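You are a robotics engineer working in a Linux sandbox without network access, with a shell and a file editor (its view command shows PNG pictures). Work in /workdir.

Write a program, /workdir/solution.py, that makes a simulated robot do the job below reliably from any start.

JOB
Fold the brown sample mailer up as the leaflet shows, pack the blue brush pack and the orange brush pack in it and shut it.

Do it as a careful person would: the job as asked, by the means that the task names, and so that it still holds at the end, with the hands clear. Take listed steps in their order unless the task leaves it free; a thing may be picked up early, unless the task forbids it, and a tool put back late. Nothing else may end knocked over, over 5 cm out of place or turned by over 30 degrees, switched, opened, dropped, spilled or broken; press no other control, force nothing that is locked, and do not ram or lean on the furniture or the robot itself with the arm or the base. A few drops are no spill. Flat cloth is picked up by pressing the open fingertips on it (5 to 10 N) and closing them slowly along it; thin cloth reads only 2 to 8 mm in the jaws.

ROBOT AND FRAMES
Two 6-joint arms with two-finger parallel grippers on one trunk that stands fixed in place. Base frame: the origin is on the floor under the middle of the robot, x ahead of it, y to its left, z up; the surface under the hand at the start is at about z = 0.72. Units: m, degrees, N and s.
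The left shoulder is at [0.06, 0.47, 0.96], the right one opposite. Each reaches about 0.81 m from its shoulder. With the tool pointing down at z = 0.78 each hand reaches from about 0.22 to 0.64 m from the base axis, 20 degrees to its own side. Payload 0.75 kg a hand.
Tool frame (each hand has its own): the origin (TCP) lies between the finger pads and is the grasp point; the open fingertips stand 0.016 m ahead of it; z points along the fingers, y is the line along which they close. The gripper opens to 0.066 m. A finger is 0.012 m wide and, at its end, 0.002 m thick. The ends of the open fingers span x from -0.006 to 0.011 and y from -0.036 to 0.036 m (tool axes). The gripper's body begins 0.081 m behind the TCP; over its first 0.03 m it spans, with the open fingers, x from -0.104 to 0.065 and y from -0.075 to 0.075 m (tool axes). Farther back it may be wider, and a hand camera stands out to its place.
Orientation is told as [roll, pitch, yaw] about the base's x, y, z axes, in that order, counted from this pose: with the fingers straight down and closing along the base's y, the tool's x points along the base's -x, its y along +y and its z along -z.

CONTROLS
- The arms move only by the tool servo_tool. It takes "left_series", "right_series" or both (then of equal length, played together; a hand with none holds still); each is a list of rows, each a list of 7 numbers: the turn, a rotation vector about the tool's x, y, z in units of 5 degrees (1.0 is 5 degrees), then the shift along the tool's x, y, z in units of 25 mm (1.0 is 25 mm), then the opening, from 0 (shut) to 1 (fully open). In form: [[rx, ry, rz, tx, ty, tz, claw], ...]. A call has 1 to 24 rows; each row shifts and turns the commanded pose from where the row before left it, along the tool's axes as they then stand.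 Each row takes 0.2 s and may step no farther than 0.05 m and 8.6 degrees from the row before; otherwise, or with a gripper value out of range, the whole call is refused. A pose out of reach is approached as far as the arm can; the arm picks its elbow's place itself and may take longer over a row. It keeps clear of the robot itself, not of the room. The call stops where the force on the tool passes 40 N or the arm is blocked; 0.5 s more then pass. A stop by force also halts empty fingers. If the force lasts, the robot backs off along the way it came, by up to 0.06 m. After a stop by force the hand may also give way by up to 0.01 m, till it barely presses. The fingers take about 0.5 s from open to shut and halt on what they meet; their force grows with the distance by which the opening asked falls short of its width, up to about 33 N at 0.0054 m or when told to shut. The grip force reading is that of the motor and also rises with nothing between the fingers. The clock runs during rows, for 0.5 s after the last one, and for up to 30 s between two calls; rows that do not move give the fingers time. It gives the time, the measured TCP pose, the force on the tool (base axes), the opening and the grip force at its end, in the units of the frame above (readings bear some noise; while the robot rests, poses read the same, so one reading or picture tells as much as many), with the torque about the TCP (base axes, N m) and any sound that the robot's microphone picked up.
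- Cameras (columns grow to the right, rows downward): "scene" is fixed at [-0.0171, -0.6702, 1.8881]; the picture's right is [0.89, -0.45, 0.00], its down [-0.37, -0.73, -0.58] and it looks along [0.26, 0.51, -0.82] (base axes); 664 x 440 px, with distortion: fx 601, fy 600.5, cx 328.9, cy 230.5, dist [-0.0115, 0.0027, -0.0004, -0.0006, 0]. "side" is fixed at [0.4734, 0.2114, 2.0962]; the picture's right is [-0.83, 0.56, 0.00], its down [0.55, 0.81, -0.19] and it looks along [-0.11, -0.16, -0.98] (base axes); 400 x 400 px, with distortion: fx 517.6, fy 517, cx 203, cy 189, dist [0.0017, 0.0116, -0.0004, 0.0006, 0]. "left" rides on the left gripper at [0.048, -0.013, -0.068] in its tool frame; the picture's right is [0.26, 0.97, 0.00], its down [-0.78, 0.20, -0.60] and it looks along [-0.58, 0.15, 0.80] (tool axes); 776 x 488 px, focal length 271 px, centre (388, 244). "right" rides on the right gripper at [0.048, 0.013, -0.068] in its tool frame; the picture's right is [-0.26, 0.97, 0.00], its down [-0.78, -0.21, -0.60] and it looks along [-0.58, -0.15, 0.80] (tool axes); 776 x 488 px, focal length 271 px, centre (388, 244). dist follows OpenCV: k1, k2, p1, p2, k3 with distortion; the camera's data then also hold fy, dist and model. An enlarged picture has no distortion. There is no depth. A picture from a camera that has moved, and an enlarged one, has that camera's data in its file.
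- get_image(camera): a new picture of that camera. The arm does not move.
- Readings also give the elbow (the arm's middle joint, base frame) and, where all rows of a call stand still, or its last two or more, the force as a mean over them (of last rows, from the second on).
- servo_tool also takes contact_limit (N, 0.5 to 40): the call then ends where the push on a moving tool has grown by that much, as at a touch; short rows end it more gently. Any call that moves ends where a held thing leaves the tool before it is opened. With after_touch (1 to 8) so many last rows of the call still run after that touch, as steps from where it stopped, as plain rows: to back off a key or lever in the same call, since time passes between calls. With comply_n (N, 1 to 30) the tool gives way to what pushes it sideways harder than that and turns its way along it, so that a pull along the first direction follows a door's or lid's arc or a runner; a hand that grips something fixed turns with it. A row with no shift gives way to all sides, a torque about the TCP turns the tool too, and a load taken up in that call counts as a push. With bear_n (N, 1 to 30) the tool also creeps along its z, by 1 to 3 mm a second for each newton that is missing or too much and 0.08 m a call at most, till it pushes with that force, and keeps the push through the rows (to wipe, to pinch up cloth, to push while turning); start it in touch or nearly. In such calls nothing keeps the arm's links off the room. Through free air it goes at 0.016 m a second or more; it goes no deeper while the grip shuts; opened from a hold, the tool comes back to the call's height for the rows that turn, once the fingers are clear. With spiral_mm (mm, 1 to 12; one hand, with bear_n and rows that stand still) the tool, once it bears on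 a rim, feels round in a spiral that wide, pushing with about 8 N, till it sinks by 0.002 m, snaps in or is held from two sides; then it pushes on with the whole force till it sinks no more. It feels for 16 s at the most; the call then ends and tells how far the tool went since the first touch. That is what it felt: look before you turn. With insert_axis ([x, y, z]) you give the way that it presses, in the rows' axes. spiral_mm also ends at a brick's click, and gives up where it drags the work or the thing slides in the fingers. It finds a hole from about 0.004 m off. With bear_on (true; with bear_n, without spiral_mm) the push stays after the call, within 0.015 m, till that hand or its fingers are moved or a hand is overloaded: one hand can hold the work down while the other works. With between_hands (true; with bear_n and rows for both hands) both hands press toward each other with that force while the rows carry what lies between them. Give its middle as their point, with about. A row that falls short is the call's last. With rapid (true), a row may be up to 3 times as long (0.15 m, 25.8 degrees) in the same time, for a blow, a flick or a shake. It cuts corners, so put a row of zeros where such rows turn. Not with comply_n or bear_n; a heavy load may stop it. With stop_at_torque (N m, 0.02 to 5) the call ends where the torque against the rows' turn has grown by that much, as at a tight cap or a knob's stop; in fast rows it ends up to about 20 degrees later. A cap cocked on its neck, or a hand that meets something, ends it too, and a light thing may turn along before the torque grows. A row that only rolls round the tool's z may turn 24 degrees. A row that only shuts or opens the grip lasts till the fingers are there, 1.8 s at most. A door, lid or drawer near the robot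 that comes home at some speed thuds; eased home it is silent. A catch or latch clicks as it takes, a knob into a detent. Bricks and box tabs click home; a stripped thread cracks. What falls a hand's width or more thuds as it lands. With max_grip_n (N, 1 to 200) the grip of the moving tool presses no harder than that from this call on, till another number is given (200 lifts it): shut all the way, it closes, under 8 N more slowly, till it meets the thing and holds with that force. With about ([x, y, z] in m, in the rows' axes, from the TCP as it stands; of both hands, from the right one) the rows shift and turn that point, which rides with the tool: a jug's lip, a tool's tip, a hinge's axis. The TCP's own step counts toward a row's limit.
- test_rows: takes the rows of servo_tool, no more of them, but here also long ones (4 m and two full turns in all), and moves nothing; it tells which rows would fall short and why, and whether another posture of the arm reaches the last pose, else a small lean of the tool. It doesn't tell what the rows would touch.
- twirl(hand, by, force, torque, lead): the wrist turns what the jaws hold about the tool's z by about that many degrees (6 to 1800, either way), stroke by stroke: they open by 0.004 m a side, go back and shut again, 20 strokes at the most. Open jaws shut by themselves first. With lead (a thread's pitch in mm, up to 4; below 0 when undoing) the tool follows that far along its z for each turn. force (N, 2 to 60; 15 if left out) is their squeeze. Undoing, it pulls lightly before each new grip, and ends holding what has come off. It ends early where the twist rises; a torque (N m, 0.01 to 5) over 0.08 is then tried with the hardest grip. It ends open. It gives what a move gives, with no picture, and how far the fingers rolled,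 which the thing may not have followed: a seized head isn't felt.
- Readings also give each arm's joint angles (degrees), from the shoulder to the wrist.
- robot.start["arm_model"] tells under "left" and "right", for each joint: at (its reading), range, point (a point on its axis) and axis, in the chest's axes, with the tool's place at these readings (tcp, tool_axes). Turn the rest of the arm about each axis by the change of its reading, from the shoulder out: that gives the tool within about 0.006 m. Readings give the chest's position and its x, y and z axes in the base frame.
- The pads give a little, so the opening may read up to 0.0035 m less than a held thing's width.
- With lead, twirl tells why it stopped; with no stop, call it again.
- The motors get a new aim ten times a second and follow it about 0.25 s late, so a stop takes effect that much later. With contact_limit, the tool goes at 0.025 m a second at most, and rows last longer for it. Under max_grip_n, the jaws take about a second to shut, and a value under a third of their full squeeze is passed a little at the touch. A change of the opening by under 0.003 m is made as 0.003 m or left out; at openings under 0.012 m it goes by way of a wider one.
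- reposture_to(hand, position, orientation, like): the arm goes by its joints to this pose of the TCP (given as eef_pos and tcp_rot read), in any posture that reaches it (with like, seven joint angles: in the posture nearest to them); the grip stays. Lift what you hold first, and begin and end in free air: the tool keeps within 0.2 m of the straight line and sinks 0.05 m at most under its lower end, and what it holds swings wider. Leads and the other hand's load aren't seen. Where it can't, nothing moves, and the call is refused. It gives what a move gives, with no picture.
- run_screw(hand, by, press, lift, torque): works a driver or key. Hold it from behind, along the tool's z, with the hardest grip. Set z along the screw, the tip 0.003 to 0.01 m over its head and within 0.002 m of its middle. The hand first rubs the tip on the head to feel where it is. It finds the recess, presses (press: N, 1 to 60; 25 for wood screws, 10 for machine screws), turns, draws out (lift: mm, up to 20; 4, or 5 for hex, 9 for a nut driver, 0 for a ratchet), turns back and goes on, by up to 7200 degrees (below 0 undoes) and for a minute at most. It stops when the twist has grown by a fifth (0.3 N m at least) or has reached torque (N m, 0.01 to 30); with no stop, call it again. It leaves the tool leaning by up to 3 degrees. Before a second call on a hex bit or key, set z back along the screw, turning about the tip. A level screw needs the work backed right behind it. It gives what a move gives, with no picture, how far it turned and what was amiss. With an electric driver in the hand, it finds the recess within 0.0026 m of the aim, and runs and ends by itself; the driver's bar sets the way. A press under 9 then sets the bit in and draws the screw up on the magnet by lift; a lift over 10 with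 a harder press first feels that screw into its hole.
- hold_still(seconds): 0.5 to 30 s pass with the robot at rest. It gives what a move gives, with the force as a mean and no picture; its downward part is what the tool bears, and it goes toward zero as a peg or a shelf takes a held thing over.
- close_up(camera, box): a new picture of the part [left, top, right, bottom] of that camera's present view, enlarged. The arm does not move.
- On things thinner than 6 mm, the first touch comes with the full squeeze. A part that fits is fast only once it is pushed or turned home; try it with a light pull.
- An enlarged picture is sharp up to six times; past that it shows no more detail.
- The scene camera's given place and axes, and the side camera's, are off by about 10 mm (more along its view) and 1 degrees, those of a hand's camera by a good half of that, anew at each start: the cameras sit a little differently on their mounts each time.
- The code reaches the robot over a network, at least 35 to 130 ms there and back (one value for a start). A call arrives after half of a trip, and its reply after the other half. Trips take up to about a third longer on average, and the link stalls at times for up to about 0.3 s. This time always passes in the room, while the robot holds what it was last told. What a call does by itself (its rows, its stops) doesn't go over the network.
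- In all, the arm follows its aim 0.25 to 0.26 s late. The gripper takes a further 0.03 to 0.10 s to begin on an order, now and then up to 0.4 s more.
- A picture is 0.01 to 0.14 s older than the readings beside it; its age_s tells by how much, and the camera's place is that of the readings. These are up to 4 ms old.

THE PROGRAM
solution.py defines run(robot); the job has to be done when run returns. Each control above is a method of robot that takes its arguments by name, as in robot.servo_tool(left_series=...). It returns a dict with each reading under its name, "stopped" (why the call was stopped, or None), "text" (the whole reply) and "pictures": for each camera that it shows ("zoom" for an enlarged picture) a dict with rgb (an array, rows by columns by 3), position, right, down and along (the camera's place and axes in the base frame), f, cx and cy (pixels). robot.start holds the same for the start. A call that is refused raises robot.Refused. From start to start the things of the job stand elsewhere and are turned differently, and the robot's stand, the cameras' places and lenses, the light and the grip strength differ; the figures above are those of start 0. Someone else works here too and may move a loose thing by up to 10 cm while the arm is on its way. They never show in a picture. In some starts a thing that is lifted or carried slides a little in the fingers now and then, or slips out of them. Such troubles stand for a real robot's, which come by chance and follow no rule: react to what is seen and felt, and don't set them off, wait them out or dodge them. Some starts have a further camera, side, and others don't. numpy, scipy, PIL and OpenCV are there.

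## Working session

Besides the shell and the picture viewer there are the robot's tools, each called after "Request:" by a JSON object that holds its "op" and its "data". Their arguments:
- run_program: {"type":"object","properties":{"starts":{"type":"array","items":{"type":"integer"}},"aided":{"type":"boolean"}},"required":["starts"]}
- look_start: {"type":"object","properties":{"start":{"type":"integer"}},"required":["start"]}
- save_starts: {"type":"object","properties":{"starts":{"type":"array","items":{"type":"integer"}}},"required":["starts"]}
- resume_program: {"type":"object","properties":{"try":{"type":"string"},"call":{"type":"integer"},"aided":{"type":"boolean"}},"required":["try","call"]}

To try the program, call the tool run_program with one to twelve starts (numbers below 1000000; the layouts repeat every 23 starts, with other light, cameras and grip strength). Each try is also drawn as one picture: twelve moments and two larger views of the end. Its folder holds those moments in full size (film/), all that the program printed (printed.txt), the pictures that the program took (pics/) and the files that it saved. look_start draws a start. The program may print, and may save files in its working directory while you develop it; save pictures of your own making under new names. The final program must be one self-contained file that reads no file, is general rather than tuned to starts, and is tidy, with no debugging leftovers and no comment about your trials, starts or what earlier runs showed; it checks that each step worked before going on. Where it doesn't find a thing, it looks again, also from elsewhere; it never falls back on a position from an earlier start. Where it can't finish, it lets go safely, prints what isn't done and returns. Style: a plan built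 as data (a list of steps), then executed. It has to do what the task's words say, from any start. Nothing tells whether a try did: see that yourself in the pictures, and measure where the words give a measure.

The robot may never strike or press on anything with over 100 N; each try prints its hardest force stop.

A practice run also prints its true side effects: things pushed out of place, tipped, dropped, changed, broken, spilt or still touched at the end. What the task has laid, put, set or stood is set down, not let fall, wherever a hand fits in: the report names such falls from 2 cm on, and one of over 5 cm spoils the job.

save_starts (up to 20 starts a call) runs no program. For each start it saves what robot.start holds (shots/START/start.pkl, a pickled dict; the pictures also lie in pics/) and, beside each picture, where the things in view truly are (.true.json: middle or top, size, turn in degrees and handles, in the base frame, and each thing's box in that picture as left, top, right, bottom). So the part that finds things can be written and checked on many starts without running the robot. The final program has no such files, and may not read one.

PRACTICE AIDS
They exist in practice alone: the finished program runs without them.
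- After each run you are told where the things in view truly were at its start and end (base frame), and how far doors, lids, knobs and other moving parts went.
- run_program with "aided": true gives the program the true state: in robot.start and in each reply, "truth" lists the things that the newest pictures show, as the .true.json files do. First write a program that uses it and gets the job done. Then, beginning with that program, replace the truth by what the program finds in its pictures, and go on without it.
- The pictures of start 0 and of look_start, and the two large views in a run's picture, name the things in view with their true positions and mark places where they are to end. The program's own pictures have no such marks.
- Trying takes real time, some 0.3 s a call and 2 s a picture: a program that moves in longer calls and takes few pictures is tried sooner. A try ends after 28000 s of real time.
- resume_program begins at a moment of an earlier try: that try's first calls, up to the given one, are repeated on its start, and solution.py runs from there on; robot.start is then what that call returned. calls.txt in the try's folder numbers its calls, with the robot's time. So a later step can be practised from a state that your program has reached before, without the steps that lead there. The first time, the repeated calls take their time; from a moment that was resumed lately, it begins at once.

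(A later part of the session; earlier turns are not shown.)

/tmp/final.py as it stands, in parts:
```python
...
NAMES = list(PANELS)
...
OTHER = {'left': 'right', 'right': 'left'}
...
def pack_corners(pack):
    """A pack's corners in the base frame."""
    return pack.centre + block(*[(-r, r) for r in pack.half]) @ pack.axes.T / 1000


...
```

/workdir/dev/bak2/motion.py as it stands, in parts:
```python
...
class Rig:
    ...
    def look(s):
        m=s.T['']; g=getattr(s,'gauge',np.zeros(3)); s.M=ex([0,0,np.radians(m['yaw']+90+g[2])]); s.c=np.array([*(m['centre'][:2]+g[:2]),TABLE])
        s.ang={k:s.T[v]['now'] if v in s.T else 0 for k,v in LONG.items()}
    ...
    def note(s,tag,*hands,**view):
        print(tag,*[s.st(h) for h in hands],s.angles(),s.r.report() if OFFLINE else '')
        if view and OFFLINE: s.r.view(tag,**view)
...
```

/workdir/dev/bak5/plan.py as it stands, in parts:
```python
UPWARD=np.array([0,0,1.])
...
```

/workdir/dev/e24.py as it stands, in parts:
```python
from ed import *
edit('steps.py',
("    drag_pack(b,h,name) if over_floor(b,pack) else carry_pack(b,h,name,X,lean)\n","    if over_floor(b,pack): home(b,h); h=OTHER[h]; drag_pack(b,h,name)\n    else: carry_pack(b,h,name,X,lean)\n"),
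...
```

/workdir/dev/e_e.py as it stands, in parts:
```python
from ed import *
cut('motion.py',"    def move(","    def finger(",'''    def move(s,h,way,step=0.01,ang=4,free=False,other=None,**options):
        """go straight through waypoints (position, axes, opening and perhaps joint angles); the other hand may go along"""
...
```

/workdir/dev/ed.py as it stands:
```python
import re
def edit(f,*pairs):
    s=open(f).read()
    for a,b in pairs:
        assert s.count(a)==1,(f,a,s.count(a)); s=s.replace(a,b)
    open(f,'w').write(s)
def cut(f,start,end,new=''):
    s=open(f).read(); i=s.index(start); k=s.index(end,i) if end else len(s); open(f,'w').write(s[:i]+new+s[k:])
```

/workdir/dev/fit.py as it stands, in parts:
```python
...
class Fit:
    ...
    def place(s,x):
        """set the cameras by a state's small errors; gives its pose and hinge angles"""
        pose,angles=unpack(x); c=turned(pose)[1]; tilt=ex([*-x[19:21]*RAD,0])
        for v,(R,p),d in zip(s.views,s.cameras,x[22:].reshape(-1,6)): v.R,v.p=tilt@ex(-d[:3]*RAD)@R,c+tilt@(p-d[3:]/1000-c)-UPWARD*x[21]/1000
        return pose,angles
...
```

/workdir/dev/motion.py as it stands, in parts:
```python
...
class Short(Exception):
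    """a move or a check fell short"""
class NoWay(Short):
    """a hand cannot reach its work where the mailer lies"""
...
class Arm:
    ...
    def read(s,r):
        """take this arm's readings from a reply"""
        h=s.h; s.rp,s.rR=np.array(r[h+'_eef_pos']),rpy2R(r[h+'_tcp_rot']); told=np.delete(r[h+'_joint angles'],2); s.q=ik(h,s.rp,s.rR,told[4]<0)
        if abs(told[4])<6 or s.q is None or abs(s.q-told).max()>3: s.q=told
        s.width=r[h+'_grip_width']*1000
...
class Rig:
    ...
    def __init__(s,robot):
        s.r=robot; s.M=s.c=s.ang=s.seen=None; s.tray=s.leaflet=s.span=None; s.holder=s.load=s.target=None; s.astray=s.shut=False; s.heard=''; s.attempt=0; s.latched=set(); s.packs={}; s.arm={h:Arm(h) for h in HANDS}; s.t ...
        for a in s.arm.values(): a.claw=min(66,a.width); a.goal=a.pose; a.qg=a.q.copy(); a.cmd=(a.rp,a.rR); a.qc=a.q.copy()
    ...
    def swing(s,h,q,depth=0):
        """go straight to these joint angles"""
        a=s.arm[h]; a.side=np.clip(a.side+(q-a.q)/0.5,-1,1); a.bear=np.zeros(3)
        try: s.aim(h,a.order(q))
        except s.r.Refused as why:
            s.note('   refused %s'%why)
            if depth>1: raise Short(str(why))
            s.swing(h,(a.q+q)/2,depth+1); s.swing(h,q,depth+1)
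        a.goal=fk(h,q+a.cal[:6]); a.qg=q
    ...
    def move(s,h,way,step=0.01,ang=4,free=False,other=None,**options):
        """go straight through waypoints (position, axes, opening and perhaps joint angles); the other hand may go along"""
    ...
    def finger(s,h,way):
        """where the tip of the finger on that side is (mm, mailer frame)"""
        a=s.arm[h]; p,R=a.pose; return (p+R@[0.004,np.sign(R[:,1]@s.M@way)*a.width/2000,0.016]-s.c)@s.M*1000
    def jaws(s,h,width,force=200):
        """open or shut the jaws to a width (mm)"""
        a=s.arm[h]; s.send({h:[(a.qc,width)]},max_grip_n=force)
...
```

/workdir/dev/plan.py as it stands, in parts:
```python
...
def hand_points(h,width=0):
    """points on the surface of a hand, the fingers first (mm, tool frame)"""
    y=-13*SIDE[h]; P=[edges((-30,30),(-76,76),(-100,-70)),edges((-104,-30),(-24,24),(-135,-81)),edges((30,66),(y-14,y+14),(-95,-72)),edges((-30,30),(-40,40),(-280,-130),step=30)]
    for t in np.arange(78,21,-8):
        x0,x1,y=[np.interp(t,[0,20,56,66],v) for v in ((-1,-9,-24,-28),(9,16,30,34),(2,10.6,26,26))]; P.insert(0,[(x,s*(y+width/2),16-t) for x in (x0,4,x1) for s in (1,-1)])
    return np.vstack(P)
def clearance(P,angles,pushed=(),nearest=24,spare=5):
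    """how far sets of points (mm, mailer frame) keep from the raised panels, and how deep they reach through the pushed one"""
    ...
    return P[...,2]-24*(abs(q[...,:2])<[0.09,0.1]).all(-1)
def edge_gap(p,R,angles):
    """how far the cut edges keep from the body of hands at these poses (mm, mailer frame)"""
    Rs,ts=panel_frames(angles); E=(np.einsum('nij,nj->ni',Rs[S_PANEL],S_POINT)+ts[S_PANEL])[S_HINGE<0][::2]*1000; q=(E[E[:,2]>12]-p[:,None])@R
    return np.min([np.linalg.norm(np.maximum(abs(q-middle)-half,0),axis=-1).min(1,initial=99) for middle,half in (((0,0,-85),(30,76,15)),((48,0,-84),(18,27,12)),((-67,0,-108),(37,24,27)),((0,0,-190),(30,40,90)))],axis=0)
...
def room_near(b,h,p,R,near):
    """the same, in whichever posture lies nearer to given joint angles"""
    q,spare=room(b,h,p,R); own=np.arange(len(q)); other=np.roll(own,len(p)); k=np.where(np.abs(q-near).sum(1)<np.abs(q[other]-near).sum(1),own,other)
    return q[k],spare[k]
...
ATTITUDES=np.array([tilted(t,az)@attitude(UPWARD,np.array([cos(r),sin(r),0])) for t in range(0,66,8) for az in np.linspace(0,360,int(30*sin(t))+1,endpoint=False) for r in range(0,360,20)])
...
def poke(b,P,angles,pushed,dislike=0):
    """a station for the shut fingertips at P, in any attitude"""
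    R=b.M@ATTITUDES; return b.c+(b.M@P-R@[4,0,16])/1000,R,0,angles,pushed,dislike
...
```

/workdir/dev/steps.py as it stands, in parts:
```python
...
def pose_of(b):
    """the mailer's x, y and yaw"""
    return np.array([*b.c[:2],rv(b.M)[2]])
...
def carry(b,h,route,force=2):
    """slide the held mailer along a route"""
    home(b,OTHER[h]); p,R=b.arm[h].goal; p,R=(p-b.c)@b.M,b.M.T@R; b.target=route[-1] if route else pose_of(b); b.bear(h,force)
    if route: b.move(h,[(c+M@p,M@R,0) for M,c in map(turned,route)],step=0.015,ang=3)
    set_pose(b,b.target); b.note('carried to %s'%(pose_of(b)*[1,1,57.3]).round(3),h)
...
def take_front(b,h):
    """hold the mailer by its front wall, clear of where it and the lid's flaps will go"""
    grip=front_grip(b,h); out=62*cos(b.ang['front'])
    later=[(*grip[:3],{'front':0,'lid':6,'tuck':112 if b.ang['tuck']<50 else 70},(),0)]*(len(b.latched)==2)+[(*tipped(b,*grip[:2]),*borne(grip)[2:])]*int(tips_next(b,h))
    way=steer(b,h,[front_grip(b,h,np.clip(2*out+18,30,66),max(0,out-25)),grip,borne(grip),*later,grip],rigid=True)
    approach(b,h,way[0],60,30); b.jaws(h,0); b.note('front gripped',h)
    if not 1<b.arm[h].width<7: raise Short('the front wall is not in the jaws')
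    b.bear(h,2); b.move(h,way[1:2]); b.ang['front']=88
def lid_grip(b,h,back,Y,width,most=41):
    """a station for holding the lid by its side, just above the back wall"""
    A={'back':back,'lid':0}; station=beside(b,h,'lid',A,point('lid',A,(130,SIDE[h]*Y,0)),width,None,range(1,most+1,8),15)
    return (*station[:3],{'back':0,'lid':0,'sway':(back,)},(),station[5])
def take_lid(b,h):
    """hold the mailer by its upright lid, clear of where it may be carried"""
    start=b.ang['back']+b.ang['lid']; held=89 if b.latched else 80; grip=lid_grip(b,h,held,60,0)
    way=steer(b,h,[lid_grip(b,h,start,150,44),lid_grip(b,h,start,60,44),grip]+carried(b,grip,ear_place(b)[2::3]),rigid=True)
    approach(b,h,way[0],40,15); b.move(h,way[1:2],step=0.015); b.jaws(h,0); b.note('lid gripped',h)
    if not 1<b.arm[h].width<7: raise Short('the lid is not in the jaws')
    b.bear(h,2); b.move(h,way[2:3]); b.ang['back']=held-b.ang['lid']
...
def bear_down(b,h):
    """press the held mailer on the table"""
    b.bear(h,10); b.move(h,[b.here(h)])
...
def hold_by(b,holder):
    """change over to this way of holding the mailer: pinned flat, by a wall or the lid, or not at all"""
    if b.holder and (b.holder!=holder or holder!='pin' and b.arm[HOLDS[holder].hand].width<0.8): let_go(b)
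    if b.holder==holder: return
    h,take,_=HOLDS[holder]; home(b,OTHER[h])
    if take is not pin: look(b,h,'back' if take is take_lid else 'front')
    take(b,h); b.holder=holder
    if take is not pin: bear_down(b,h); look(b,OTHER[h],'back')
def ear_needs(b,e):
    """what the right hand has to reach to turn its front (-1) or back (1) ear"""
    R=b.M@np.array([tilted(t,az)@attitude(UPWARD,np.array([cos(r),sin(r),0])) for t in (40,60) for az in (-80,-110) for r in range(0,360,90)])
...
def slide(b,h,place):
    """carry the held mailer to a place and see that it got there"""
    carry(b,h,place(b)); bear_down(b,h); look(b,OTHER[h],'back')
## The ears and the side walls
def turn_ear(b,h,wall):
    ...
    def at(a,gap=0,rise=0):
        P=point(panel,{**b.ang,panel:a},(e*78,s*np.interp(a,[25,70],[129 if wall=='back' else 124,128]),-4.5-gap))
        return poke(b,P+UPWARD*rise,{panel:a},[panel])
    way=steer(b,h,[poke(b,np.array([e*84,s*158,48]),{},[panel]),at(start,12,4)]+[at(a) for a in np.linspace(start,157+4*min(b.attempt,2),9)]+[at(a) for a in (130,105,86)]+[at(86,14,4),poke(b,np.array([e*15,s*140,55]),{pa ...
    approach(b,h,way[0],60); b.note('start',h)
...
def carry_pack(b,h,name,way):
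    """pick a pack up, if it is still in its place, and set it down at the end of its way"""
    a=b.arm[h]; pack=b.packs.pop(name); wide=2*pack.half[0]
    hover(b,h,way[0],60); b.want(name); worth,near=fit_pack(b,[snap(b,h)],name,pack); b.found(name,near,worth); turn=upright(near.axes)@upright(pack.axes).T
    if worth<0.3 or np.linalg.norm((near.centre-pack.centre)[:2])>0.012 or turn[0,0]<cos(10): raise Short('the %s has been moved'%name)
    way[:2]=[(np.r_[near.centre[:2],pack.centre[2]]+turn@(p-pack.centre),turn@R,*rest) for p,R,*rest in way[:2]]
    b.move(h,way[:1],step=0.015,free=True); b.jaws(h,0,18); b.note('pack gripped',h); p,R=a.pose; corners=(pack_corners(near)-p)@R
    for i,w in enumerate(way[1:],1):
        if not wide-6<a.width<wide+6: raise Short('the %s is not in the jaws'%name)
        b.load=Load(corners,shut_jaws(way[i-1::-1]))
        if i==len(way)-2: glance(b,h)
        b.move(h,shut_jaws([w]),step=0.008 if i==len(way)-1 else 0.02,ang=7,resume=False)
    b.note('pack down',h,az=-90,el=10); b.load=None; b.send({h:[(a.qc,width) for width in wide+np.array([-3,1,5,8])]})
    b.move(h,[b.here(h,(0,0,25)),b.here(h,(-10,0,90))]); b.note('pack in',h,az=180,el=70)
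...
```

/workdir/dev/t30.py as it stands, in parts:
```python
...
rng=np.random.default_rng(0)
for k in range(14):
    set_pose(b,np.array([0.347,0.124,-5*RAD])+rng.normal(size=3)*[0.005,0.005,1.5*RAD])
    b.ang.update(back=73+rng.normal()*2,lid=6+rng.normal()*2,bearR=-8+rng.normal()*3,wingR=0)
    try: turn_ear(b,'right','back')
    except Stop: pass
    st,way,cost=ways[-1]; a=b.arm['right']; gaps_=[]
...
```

```bash
cd /workdir/dev; python3 - <<'E'
from ed import *
edit('plan.py',
('def edge_gap(p,R,angles):','def edge_gap(p,R,angles,panels=NAMES):'),
('how far the cut edges keep from','how far the cut edges of these panels keep from'),
('[S_HINGE<0][::2]*1000; q=(E[E[:,2]>12]','[(S_HINGE<0)&np.isin(S_PANEL,[NAMES.index(n) for n in panels])][::2]*1000; q=(E[E[:,2]>12]'))
edit('motion.py',("if depth>1: raise Short(str(why))","if depth>1: raise NoWay(str(why))"),
("s.holder=s.load=s.target=None;","s.holder=s.load=s.target=s.place=None;"),
("s.attempt=0;","s.attempt=s.deeper=0;"))
edit('steps.py',
("        return poke(b,P+UPWARD*rise,{panel:a},[panel])\n",
 "        station=poke(b,P+UPWARD*rise,{panel:a},[panel]); wing=edge_gap((station[0]-b.c)@b.M*1000,ATTITUDES,b.ang,['wing'+h[0].upper()])\n        return (*station[:5],(np.maximum(WINGGAP-wing,0)/4)**2)\n"),
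("np.clip(2*out+18,30,66)","np.clip(2*out+18,30 if b.latched else 48,66)"),
("[lid_grip(b,h,start,150,44),lid_grip(b,h,start,60,44),grip]","[lid_grip(b,h,start,150,66),lid_grip(b,h,start,60,66),grip]"),
("    if take is not pin: bear_down(b,h); look(b,OTHER[h],'back')\n","    if take is not pin: bear_down(b,h); look(b,OTHER[h],'back')\n    if take is take_lid and abs(b.finger(h,UPWARD)[1])>75: raise Short('the jaws hold only a wing')\n"),
("    b.move(h,way[:1],step=0.015,free=True); b.jaws(h,0,18); b.note('pack gripped',h); p,R=a.pose; corners=(pack_corners(near)-p)@R\n",
 "    b.move(h,[(way[0][0]-UPWARD*b.deeper/1000,*way[0][1:])],step=0.015,free=True); b.jaws(h,0,18); b.note('pack gripped',h); p,R=a.pose; corners=(pack_corners(near)-p)@R\n    if a.width<5: b.deeper=min(b.deeper+7,14)\n"),
("    carry(b,h,place(b)); bear_down(b,h); look(b,OTHER[h],'back')\n","    carry(b,h,place(b)); bear_down(b,h); look(b,OTHER[h],'back'); b.place=pose_of(b)\n"),
)
open('steps.py','a').write('WINGGAP=int(__import__("os").environ.get("WG",24))\n')
E
sed -i 's/^for k in range(14):/for k in range(int(sys.argv[2])):/; s/^rng=np/H=sys.argv[1]; N=H[0].upper(); b.ang.update(bearR=91*(H=="left"))\nif H=="left": b.arm["left"].goal=fk("left",np.r_[HOME["left"],0,90,45]); b.arm["left"].qg=np.r_[HOME["left"],0,90,45]\nrng=np/; s/\[0.005,0.005,1.5\*RAD\]/[0.012,0.03,5*RAD]/; s/bearR=-8+rng.normal()\*3,wingR=0/**{"bear"+N:rng.normal()*5}/; s/back=73+rng.normal()\*2,lid=6+rng.normal()\*2/back=76+rng.normal()*2,lid=3+rng.normal()*2/; s/turn_ear(b,.right.,/turn_ear(b,H,/; s/b.arm\[.right.\]; gaps_/b.arm[H]; gaps_/; s/index(.wingR.)/index("wing"+N)/; s/fk(.right.,a.bet/fk(H,a.bet/; s/hand_points(.right.,0)/hand_points(H,0)/; s/except Stop: pass/except Stop: pass\n    except Short: print("noway"); continue/'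 t30.py
python3 - <<'E'
s=open('/workdir/dev/t30.py').read()
s=s.replace(",gaps_)",",'wing',min(gaps_),'other',min(int(clearance(((w[0]-b.c)@b.M*1000+hand_points(H,0)@(b.M.T@w[1]).T)[None],{**b.ang,**x[3]},x[4])[0][0]) for w,x in zip(way,st)),'edge',min(int(edge_gap(((w[0]-b.c)@b.M*1000)[None],(b.M.T@w[1])[None],{**b.ang,**x[3]})[0]) for w,x in zip(way,st)),'room',min(int(room_near(b,H,w[0][None],w[1][None],w[3])[1][0]) for w in way))")
open('/workdir/dev/t30.py','w').write(s)
E
for H in right left; do for w in 0 24; do (WG=$w OMP_NUM_THREADS=1 python3 t30.py $H 10 > /tmp/w_$H$w.txt 2>&1 &) ; done; sleep 50; for w in 0 24; do echo $H $w; cat /tmp/w_$H$w.txt; done; done
```

```text
right 0
real (57,-101,79)
7 (48,-110,131) (48,-110,131) (48,-110,131) (40,-126,156) (32,-135,157) (32,-135,157) wing 12 other 12 edge 13 room 19
7 (48,-110,146) (48,-110,146) (48,-110,146) (40,-126,156) (32,-135,157) (32,-135,157) wing 13 other 13 edge 13 room 13
10 (48,-94,50) (32,-135,63) (32,-158,43) (32,-158,43) (32,-158,43) (24,-166,21) wing 13 other 15 edge 15 room 13
9 (48,-110,131) (48,-110,131) (48,-110,131) (40,-126,156) (32,-135,157) (32,-135,157) wing 9 other 10 edge 11 room 14
7 (56,-115,25) (56,-115,25) (64,-107,45) (64,-107,45) (64,-107,45) (64,-107,45) wing 10 other 10 edge 10 room 15
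9 (48,-110,131) (48,-110,131) (32,-135,139) (32,-135,139) (32,-135,139) (32,-135,139) wing 6 other 11 edge 12 room 15
7 (48,-110,160) (48,-110,160) (32,-135,157) (32,-135,157) (32,-135,157) (32,-135,157) wing 12 other 12 edge 13 room 17
6 (48,-110,160) (48,-110,160) (40,-126,156) (40,-126,156) (32,-135,157) (32,-135,157) wing 11 other 11 edge 12 room 14
6 (56,-115,25) (64,-107,45) (64,-107,45) (64,-107,45) (64,-107,45) (64,-107,45) wing 10 other 10 edge 10 room 10
8 (56,-101,136) (48,-110,131) (48,-110,131) (40,-126,156) (32,-135,139) (32,-135,139) wing 12 other 12 edge 13 room 17
right 24
real (57,-101,79)
9 (48,-110,55) (40,-144,88) (40,-144,88) (32,-158,43) (32,-158,43) (32,-158,43) wing 15 other 12 edge 11 room 12
9 (56,-101,136) (48,-110,131) (32,-135,139) (32,-135,139) (32,-135,139) (32,-135,139) wing 14 other 13 edge 13 room 10
11 (56,-86,44) (48,-94,50) (32,-158,43) (32,-158,43) (32,-158,43) (24,-166,21) wing 16 other 15 edge 15 room 13
14 (56,-101,136) (56,-101,136) (32,-135,139) (32,-135,139) (32,-135,139) (32,-135,139) wing 9 other 11 edge 11 room 10
9 (48,-110,55) (32,-135,63) (32,-158,65) (32,-158,43) (32,-158,43) (32,-158,43) wing 18 other 15 edge 15 room 9
12 (56,-101,136) (56,-101,136) (32,-158,155) (32,-158,155) (32,-158,155) (24,-166,138) wing 6 other 16 edge 16 room 12
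11 (48,-110,-171) (48,-110,-151) (32,-135,-141) (32,-158,-137) (32,-158,-137) (32,-158,-137) wing 17 other 12 edge 10 room 13
11 (48,-110,-151) (48,-110,-151) (40,-126,-144) (32,-135,157) (32,-135,157) (32,-135,157) wing 13 other 13 edge 17 room 11
12 (56,-115,56) (40,-126,86) (32,-135,122) (32,-135,139) (32,-135,139) (32,-135,139) wing 18 other 13 edge 13 room 6
9 (56,-101,24) (48,-110,29) (32,-158,43) (32,-158,43) (32,-158,43) (32,-158,43) wing 15 other 13 edge 14 room 10
left 0
left 24
```

```bash
cd /workdir/dev; cat /tmp/w_left0.txt /tmp/w_left24.txt; pgrep -fa t30; sed -i "s/,'wing',min(gaps_),/,gaps_,/" t30.py; for w in 24 30; do (WG=$w OMP_NUM_THREADS=1 python3 t30.py right 10 > /tmp/w_right$w.txt 2>&1 &) ; done; sleep 45; cat /tmp/w_right24.txt /tmp/w_right30.txt
```

```text
(no output)
```

```bash
cd /workdir/dev; sleep 20; cat /tmp/w_left0.txt /tmp/w_left24.txt /tmp/w_right24.txt /tmp/w_right30.txt; pgrep -fa t30
```

```text
real (57,-101,79)
8 (56,115,-56) (56,115,-56) (40,126,-36) (40,126,-36) (40,126,-36) (40,126,-36) wing 11 other 11 edge 10 room 27
7 (48,110,-85) (56,101,-81) (64,107,-45) (64,107,-45) (64,107,-45) (64,107,-45) wing 9 other 9 edge 10 room 23
6 (48,125,-128) (48,125,-111) (40,126,-125) (32,135,-139) (32,135,-139) (32,135,-139) wing 12 other 12 edge 13 room 27
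8 (48,78,148) (48,94,167) (56,101,-175) (40,126,-156) (40,126,-156) (40,126,-156) wing 10 other 10 edge 12 room 23
6 (48,110,-160) (48,110,-146) (48,110,-146) (40,126,-156) (40,126,-156) (40,126,-156) wing 12 other 12 edge 12 room 24
8 (48,94,167) (48,110,-160) (48,110,-160) (40,126,-156) (40,126,-156) (40,126,-156) wing 9 other 11 edge 13 room 27
7 (48,110,-160) (48,110,-160) (48,110,-160) (40,126,-156) (40,126,-156) (40,126,-156) wing 11 other 11 edge 12 room 19
6 (48,110,151) (48,110,171) (48,110,-174) (40,126,-156) (40,126,-156) (40,126,-156) wing 12 other 12 edge 13 room 29
6 (64,133,-119) (40,126,-141) (40,126,-141) (40,126,-156) (40,126,-156) (40,126,-156) wing 16 other 12 edge 14 room 29
9 (48,78,131) (48,94,151) (56,101,172) (40,126,-156) (40,126,-156) (40,126,-156) wing 13 other 13 edge 12 room 21
real (57,-101,79)
11 (56,115,-56) (40,126,-86) (40,126,-108) (32,135,-139) (32,135,-139) (32,135,-139) wing 18 other 12 edge 12 room 29
8 (56,130,-115) (48,125,-111) (40,126,-125) (32,135,-139) (32,135,-139) (32,135,-139) wing 20 other 12 edge 14 room 29
9 (56,130,-115) (48,125,-111) (40,126,-125) (32,135,-139) (32,135,-139) (32,135,-139) wing 19 other 12 edge 13 room 27
13 (48,110,-131) (48,125,-111) (32,135,-139) (32,135,-139) (32,135,-139) (32,135,-139) wing 18 other 11 edge 11 room 26
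8 (56,130,-115) (48,125,-111) (32,135,-139) (32,135,-139) (32,135,-139) (32,135,-139) wing 19 other 12 edge 13 room 29
12 (48,110,-131) (48,125,-111) (48,125,-128) (24,166,-158) (24,166,-179) (24,166,-179) wing 18 other 18 edge 20 room 26
13 (48,125,-128) (48,125,-111) (32,135,-139) (32,135,-139) (32,135,-139) (32,135,-157) wing 19 other 10 edge 11 room 22
9 (48,110,151) (48,110,151) (32,135,164) (32,135,164) (24,166,-179) (24,-166,179) wing 15 other 14 edge 19 room 31
7 (56,130,-115) (48,125,-111) (40,126,-125) (32,135,-139) (32,135,-139) (32,135,-139) wing 21 other 12 edge 14 room 30
11 (48,110,-131) (48,125,-111) (48,125,-111) (32,135,-139) (32,135,-139) (32,135,-139) wing 20 other 12 edge 12 room 24
real (57,-101,79)
9 (48,-110,55) (40,-144,88) (40,-144,88) (32,-158,43) (32,-158,43) (32,-158,43) [27, 15, 15, 20, 27, 34, 39, 32, 26, 16, 16, 29, 35, 37, 38] other 12 edge 11 room 12
9 (56,-101,136) (48,-110,131) (32,-135,139) (32,-135,139) (32,-135,139) (32,-135,139) [25, 25, 21, 14, 23, 33, 39, 37, 30, 23, 23, 33, 39, 40, 40] other 13 edge 13 room 10
11 (56,-86,44) (48,-94,50) (32,-158,43) (32,-158,43) (32,-158,43) (24,-166,21) [25, 25, 25, 16, 26, 34, 39, 36, 29, 19, 19, 32, 38, 40, 41] other 15 edge 15 room 13
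14 (56,-101,136) (56,-101,136) (32,-135,139) (32,-135,139) (32,-135,139) (32,-135,139) [24, 24, 27, 19, 9, 22, 28, 28, 27, 18, 18, 27, 29, 29, 29] other 11 edge 11 room 10
9 (48,-110,55) (32,-135,63) (32,-158,65) (32,-158,43) (32,-158,43) (32,-158,43) [28, 28, 18, 19, 25, 29, 34, 33, 29, 20, 20, 32, 38, 41, 42] other 15 edge 15 room 9
12 (56,-101,136) (56,-101,136) (32,-158,155) (32,-158,155) (32,-158,155) (24,-166,138) [25, 25, 27, 20, 6, 23, 42, 41, 38, 28, 28, 39, 42, 43, 39] other 16 edge 16 room 12
11 (48,-110,-171) (48,-110,-151) (32,-135,-141) (32,-158,-137) (32,-158,-137) (32,-158,-137) [19, 19, 29, 30, 22, 26, 31, 29, 26, 17, 17, 30, 37, 41, 41] other 12 edge 10 room 13
11 (48,-110,-151) (48,-110,-151) (40,-126,-144) (32,-135,157) (32,-135,157) (32,-135,157) [24, 24, 29, 30, 29, 25, 26, 26, 22, 13, 13, 26, 32, 35, 40] other 13 edge 17 room 11
12 (56,-115,56) (40,-126,86) (32,-135,122) (32,-135,139) (32,-135,139) (32,-135,139) [35, 35, 26, 18, 23, 23, 24, 36, 30, 23, 23, 33, 38, 38, 38] other 13 edge 13 room 6
9 (56,-101,24) (48,-110,29) (32,-158,43) (32,-158,43) (32,-158,43) (32,-158,43) [24, 24, 28, 29, 22, 24, 34, 32, 25, 15, 15, 28, 34, 36, 37] other 13 edge 14 room 10
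real (57,-101,79)
13 (56,-101,136) (56,-101,136) (48,-110,160) (32,-158,155) (32,-158,155) (32,-158,155) [25, 25, 27, 26, 24, 27, 34, 35, 39, 31, 31, 40, 43, 43, 44] other 14 edge 16 room 12
12 (56,-101,136) (56,-101,136) (32,-135,139) (32,-135,139) (32,-135,139) (32,-135,139) [25, 25, 27, 26, 16, 33, 39, 37, 30, 23, 23, 33, 39, 40, 40] other 13 edge 13 room 10
16 (56,-86,44) (56,-86,26) (32,-158,43) (32,-158,43) (32,-158,43) (24,-166,21) [25, 25, 28, 26, 17, 28, 39, 36, 29, 19, 19, 32, 38, 40, 41] other 13 edge 15 room 13
18 (56,-101,136) (56,-101,136) (40,-144,153) (40,-144,153) (40,-144,-165) (40,-144,-139) [24, 24, 27, 24, 13, 35, 43, 41, 37, 28, 28, 37, 43, 43, 47] other 9 edge 8 room 10
13 (56,-101,136) (56,-101,136) (32,-135,139) (32,-135,139) (32,-135,139) (32,-135,139) [25, 25, 27, 25, 13, 31, 37, 36, 30, 22, 22, 33, 38, 38, 38] other 13 edge 13 room 15
16 (56,-101,136) (56,-101,136) (32,-135,175) (32,-158,176) (32,-158,155) (24,-166,138) [25, 25, 27, 24, 18, 26, 30, 41, 35, 28, 28, 39, 42, 43, 39] other 14 edge 16 room 12
13 (56,-115,116) (56,-115,116) (48,-110,160) (32,-158,155) (32,-158,155) (24,-166,138) [26, 26, 32, 34, 24, 32, 32, 32, 37, 28, 28, 39, 42, 42, 39] other 16 edge 16 room 13
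13 (56,-101,136) (56,-101,136) (40,-126,156) (40,-144,153) (40,-144,153) (40,-144,153) [27, 27, 25, 25, 20, 32, 40, 42, 38, 29, 29, 40, 45, 45, 45] other 10 edge 8 room 11
15 (56,-101,136) (56,-101,136) (40,-126,141) (32,-135,139) (32,-135,139) (32,-135,139) [26, 26, 27, 28, 25, 35, 39, 37, 30, 23, 23, 33, 38, 38, 38] other 13 edge 13 room 6
13 (56,-101,136) (56,-101,136) (48,-110,160) (32,-158,155) (32,-158,155) (24,-166,138) [23, 23, 27, 25, 25, 26, 33, 35, 38, 31, 31, 39, 42, 43, 43] other 14 edge 16 room 10
```

```bash
cd /workdir/dev; ls; wc -l *.py | tail -40; cmp ../solution.py final_062.py && echo same; cat build.py; cat all.sh
```

```text
CAL.pkl
aids.py
all.sh
bak1
bak2
bak3
bak4
bak5
bak6
bak7
build.py
c1.py
c2.py
c3.py
cal.pkl
cals.py
clr.py
cost.py
data.py
drv.py
e1.py
e10.py
e11.py
e12.py
e13.py
e2.py
e20.py
e21.py
e22.py
e23.py
e24.py
e3.py
e4.py
e5.py
e6.py
e7.py
e8.py
e9.py
e_a.py
e_b.py
e_c.py
e_d.py
e_e.py
ears.sh
ed.py
f.sh
final_060.py
final_062.py
fit.py
flatfit.py
flt.py
g.py
geo.py
go.py
kin.py
last.sh
lay.json
lay.py
lay2.py
lay3.py
lg.sh
lib0.py
lib1.py
look.py
main.py
mk.sh
model.py
mont.py
motion.py
off.py
packs.py
plan.py
rect.py
rect2.py
region.py
rem.py
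see.py
sim.py
steps.py
steps_old1.py
steps_old2.py
steps_old3.py
sum.sh
t.py
t10.py
t11.py
t12.py
t13.py
t14.py
t2.py
t20.py
t21.py
t22.py
t23.py
t24.py
t25.py
t26.py
t27.py
t28.py
t3.py
t30.py
t4.py
t5.py
t6.py
t7.py
t8.py
t9.py
tdrag.py
tfinal.py
top.py
track.py
true_poses.npy
x1.py
x10.py
x11.py
x12.py
x13.py
x14.py
x2.py
x3.py
x4.py
x5.py
x6.py
x7.py
x8.py
x9.py
    18 t12.py
    19 t13.py
    24 t14.py
    20 t2.py
    14 t20.py
    16 t21.py
    45 t22.py
     9 t23.py
    10 t24.py
    12 t25.py
    20 t26.py
    20 t27.py
    14 t28.py
    21 t3.py
    30 t30.py
    16 t4.py
    12 t5.py
    11 t6.py
    16 t7.py
    14 t8.py
     8 t9.py
     8 tdrag.py
     5 tfinal.py
    10 top.py
    69 track.py
    15 x1.py
    13 x10.py
    16 x11.py
    28 x12.py
     9 x13.py
     4 x14.py
     6 x2.py
     5 x3.py
     1 x4.py
    15 x5.py
    31 x6.py
    14 x7.py
     6 x8.py
     6 x9.py
 10753 total
same
"""build.py [out]: the clean, self-contained program"""
import ast,re,sys,io,tokenize,textwrap,builtins
W=120; FILES='lib0 kin model motion plan see look fit track packs steps main'.split()
AIDS=set('upd truth keep want compare verdict found log steered st angles note fine failed'.split())
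HEAD='''"""Fold the brown sample mailer, pack both brush packs in it and shut it.

PLAN, near the end of this file, lists the steps; run() carries them out and checks each one in the hand cameras'
pictures before it goes on. The mailer is modelled as 17 hinged panels. Its frame has the origin under the middle of
its floor, X toward the lid and Y to the left. Lengths are in m in the base frame and in mm in the mailer and tool
frames; angles are in degrees, and each hinge runs from 0 (flat) to 90 (shut).

A waypoint is (position, axes, opening in mm), perhaps with joint angles. A station is a choice of waypoints that all
put the fingers at one place; steer() picks from each station the one that keeps the hand clear and its joints free.
"""
'''
src=''.join(open(f'/workdir/dev/{f}.py').read()+'\n' for f in FILES)
src=re.sub(r'^(#+) (.*)$',lambda m:'__comment__(%r,%r)'%(m[1],m[2]),src,flags=re.M); tree=ast.parse(src)
def is_aid(n): return isinstance(n,ast.Expr) and isinstance(n.value,ast.Call) and isinstance(f:=n.value.func,ast.Attribute) and f.attr in AIDS and isinstance(f.value,ast.Name) and f.value.id in 'bs'
for n in ast.walk(tree):
    for k in ('body','orelse'):
        v=getattr(n,k,None)
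        if not isinstance(v,list) or not v: continue
        v[:]=[x for x in v if not is_aid(x)]; assert v,n.lineno
        for i,x in enumerate(v):
            if isinstance(x,ast.Assign) and isinstance(x.value,ast.Lambda) and isinstance(x.targets[0],ast.Name): v[i]=ast.FunctionDef(x.targets[0].id,x.value.args,[ast.Return(x.value.body)],[],lineno=0)
    if isinstance(n,(ast.FunctionDef,ast.ClassDef)) and (d:=ast.get_docstring(n)): n.body[0].value.value=d[0].upper()+d[1:]+'.'
def names(n): return [x for x in ast.walk(n) if isinstance(x,(ast.Name,ast.arg))]
ident=lambda x:x.id if isinstance(x,ast.Name) else x.arg
def rename(n,old,new):
    all_=names(n)
    if any(ident(x)==old for x in all_): assert not any(ident(x)==new for x in all_),(getattr(n,'name',n),old,new)
    for x in all_:
        if ident(x)==old: setattr(x,'id' if isinstance(x,ast.Name) else 'arg',new)
def stores(n,v): return sum(ident(x)==v and (isinstance(x,ast.arg) or isinstance(x.ctx,ast.Store)) for x in names(n))
GLOBAL=dict(rv='rotvec',ex='rotation',rpy2R='from_rpy',R2rpy='to_rpy',ikv='ik_rows',fkv='fk_rows',rot='about_axis',UP='UPPER_ARM',FORE='FOREARM',HAND='HAND_LENGTH',KP='STIFFNESS',S_PANEL='EDGE_PANEL',S_POINT='EDGE_POINT',S_DIR='EDGE_ALONG',S_OUT='EDGE_OUT',S_HINGE='EDGE_HINGE')
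ATTR=dict(M='axes',c='centre',ang='angles',r='robot',h='hand',qg='q_goal',qc='q_sent',rp='p_read',rR='R_read',cmd='sent',claw='opening')
for o,n in GLOBAL.items(): rename(tree,o,n)
for x in ast.walk(tree):
    if isinstance(x,ast.FunctionDef): x.name=GLOBAL.get(x.name,x.name)
    if isinstance(x,ast.Attribute): x.attr=ATTR.get(x.attr,x.attr)
units=[]
for n in tree.body:
    if isinstance(n,ast.ClassDef):
        for m in n.body:
            if isinstance(m,ast.FunctionDef): assert stores(m,'s')==1; rename(m,'s','self'); units.append(m)
    else: units.append(n)
for n in units:
    text=ast.unparse(n); name=getattr(n,'name',''); has=lambda v:any(ident(x)==v for x in names(n))
    if name not in('_panels','_samples','edges'): rename(n,'b','rig')
    if name not in('_panels','panel_frames','_samples','hidden','_carries'): rename(n,'h','hand')
    if has('a') and stores(n,'a')==len(re.findall(r'\ba = (?:rig|self)\.arm\[|\ba in (?:rig|self)\.arm\.|def arm_parts\(a',text)): rename(n,'a','arm')
    if has('g') and stores(n,'g')==text.count('g = OTHER[hand]'): rename(n,'g','holding')
    if has('s') and not has('side') and stores(n,'s')==text.count(' s = SIDE[hand]'): rename(n,'s','side')
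    if has('sg'): rename(n,'sg','side')
    if name in('read','take'): rename(n,'r','reply')
    if isinstance(n,ast.FunctionDef):
        loads={x.id for x in names(n) if isinstance(x,ast.Name) and isinstance(x.ctx,ast.Load)}
        idle={ident(x) for x in names(n)}-loads-{'_','self'}
        if idle: print('unused in',name,idle)
used={x.id for x in ast.walk(tree) if isinstance(x,ast.Name) and isinstance(x.ctx,ast.Load)}; attrs={x.attr for x in ast.walk(tree) if isinstance(x,ast.Attribute) and isinstance(x.ctx,ast.Load)}
defined={n.name for n in tree.body if hasattr(n,'name')}|{x.id for n in tree.body if isinstance(n,ast.Assign) for t in n.targets for x in names(t)}|{a.asname or a.name for n in tree.body if isinstance(n,(ast.Import,ast.ImportFrom)) for a in n.names}
print('unused',defined-used-{'run'},{x.attr for x in ast.walk(tree) if isinstance(x,ast.Attribute) and isinstance(x.ctx,ast.Store)}-attrs,{m.name for m in units if m not in tree.body}-attrs-{'__init__'})
for n in units:
    local={ident(x) for x in names(n) if isinstance(x,ast.arg) or isinstance(x.ctx,ast.Store)}|{x.name for x in ast.walk(n) if isinstance(x,(ast.FunctionDef,ast.ExceptHandler))}
    miss={ident(x) for x in names(n)}-local-defined-set(dir(builtins))-{'__comment__'}; assert not miss,miss
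# line breaking
def parse(text):
    """nested [space before, text or (open, items, close)]"""
    stack=[[]]; opens=[]; at=0
    for t in tokenize.generate_tokens(io.StringIO(text).readline):
        if not t.string.strip(): continue
        sp=text[at:t.start[1]]; at=t.end[1]
        if t.string in('(','[','{'): opens.append((sp,t.string)); stack.append([])
        elif t.string in(')',']','}'): sp,o=opens.pop(); items=stack.pop(); stack[-1].append((sp,(o,items,t.string)))
        else: stack[-1].append((sp,t.string))
    return stack[0]
def flat(items): return ''.join(sp+(t if isinstance(t,str) else t[0]+flat(t[1])+t[2]) for sp,t in items).strip()
LEVELS=[('for',),(',',),('if','else'),('or',),('and',),('<','>','=='),('|',),('&',),('+','-'),('*','/','@')]
def pieces(items):
    inside=False; ok=[]
    for i,(sp,t) in enumerate(items):
        ok.append(not inside)
        if t=='lambda': inside=True
        if t==':': inside=False
    for level in LEVELS:
        if level==(',',): cuts=[] if items[0][1]=='for' else [i+1 for i,(sp,t) in enumerate(items[:-1]) if t==',' and ok[i]]
        else: cuts=[i for i,(sp,t) in enumerate(items) if i and t in level and ok[i] and sp and i+1<len(items) and items[i+1][0]]
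        if cuts: return [items[a:b] for a,b in zip([0]+cuts,cuts+[len(items)])],level
    return [items],None
def body(items,ind,each=False):
    if ind+len(flat(items))<=W and not each: return [' '*ind+flat(items)]
    parts,level=pieces(items)
    if len(parts)==1: return bracket(items,ind)
    out=[]; joinable=False; pack=level not in(('for',),('if','else')) and not each and (level!=(',',) or max(len(flat(p)) for p in parts)<45)
    for p in parts:
        if joinable and pack and len(out[-1])+1+len(flat(p))<=W: out[-1]+=' '+flat(p); continue
        trail=p[-1][1]==','
        lines=[' '*ind+flat(p)] if ind+len(flat(p))<=W else (bracket if trail and not pieces(p[:-1])[1] in LEVELS[2:-1] else body)(p,ind) if not trail or pieces(p[:-1])[1] not in LEVELS[2:-1] else comma(body(p[:-1],ind))
        out+=lines; joinable=len(lines)==1
    return out
def comma(lines): return lines[:-1]+[lines[-1]+',']
def bracket(items,ind,each=False):
    best=None
    for i,(sp,t) in enumerate(items):
        if isinstance(t,str) or not t[1]: continue
        head=flat(items[:i]+[(sp,t[0])]); tail=flat([('',t[2])]+items[i+1:]); lines=[' '*ind+head]+body(t[1],ind+4,each)+[' '*ind+tail]
        cost=sum(max(0,len(l)-W) for l in lines)*100+len(lines)+len(tail)/12+2*(len(flat(t[1]))<30)
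        if best is None or cost<best[0]: best=cost,lines
    return best[1] if best else [' '*ind+flat(items)]
def wrap(line):
    text=line.lstrip(); ind=len(line)-len(text)
    if text.startswith('"""'):
        if len(line)<=W: return [line]
        return textwrap.wrap(text[:-3],W,initial_indent=' '*ind,subsequent_indent=' '*ind)+[' '*ind+'"""']
    if len(line)<=W: return [line]
    items=parse(text); options=[bracket(items,ind,text.startswith('PLAN'))]; first=items[0][1]; end=len(items)-(items[-1][1]==':')
    i=next((i for i,(sp,t) in enumerate(items) if t in('=','+=','return') or i==0 and t in('if','elif','while')),None)
    if i is not None and not text.startswith('PLAN'): options.append([' '*ind+flat(items[:i+1])+' (']+body(items[i+1:end],ind+4)+[' '*ind+')'+':'*(end<len(items))])
    return min(options,key=lambda ls:sum(max(0,len(l)-W) for l in ls)*100+len(ls)+len(ls[-1].strip())/8+0.5*ls[0].endswith(' ('))
def plain(text):
    """drop the brackets that unparse adds round operands of and/or and round a lone generator"""
    want=ast.dump(ast.parse(text))
    for pattern in (r'(?<=and )\(|(?<= or )\(|(?<=\w\()\(',):
        at=0
        while m:=re.compile(pattern).search(text,at):
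            i=m.start(); at=i+1; depth=0
            for k in range(i,len(text)):
                depth+=(text[k]=='(')-(text[k]==')')
                if not depth: break
            new=text[:i]+text[i+1:k]+text[k+1:]
            try:
                if ast.dump(ast.parse(new))==want: text=new; at=i
            except SyntaxError: pass
    return text
out=[]; prev=None
for n in tree.body:
    text=plain(ast.unparse(ast.fix_missing_locations(n))); kind='def' if hasattr(n,'name') else 'import' if text.startswith(('import','from')) else 'plain'
    if text.startswith('__comment__'):
        mark,c=[a.value for a in n.value.args]; kind='section' if mark=='##' else 'comment'
        lines=[('# ---- %s '%c).ljust(W,'-')] if mark=='##' else textwrap.wrap(c,W,initial_indent='# ',subsequent_indent='# ')
    else: lines=[w for l in text.split('\n') for w in wrap(l)]
    gap=0 if prev in(None,'comment') else 2 if 'def' in(kind,prev) or kind=='section' else 1 if prev=='section' or kind=='comment' or text=='import cv2' else 0
    out+=['']*gap+lines; prev=kind
final=[]
for i,l in enumerate(out):   # a blank line after a nested function
    if final and l.strip() and final[-1].strip():
        ind=len(l)-len(l.lstrip()); k=next((p for p in final[::-1] if p.strip() and len(p)-len(p.lstrip())<=ind and not p.lstrip()[0] in ')]}'),'')
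        if ind and k.startswith(' '*ind+'def ') and not l.lstrip()[0] in ')]}': final.append('')
    final.append(l)
text=HEAD+'\n'+'\n'.join(final)+'\n'
check=ast.parse(text); want=[n for n in tree.body if not ast.unparse(n).startswith('__comment__')]; norm=lambda n:re.sub(r'\s+','',ast.unparse(n))
assert [norm(n) for n in check.body[1:]]==[norm(n) for n in want]
open(sys.argv[1] if len(sys.argv)>1 else '/workdir/solution.py','w').write(text); print(len(final),'lines;',sum(len(l)>W for l in final),'too long')
#!/bin/bash
# all.sh from to "grep pattern" kw layouts...
a=$1; z=$2; pat=$3; kw=$4; shift 4; mkdir -p /tmp/out
printf '%s\n' "$@" | OMP_NUM_THREADS=1 xargs -P${P:-2} -I{} sh -c "python3 drv.py {} $a $z '$kw' > /tmp/out/{}.txt 2>&1"
for n in "$@"; do
 if grep -qE "^fail" /tmp/out/$n.txt; then echo "$n: $(grep '^==' /tmp/out/$n.txt | tail -1 | cut -d' ' -f2-5) $(grep -E '^(Short|Runt|.*Error)' /tmp/out/$n.txt | tail -1 | cut -c1-90) $(grep -oE 'File "steps", line [0-9]+' /tmp/out/$n.txt | tail -1| cut -d' ' -f4)"; fi
 grep -E "^($pat)" /tmp/out/$n.txt | sed "s/^/$n: /;s/F\[[^]]*\]//" | cut -c1-${W:-130}; done; echo finished
```

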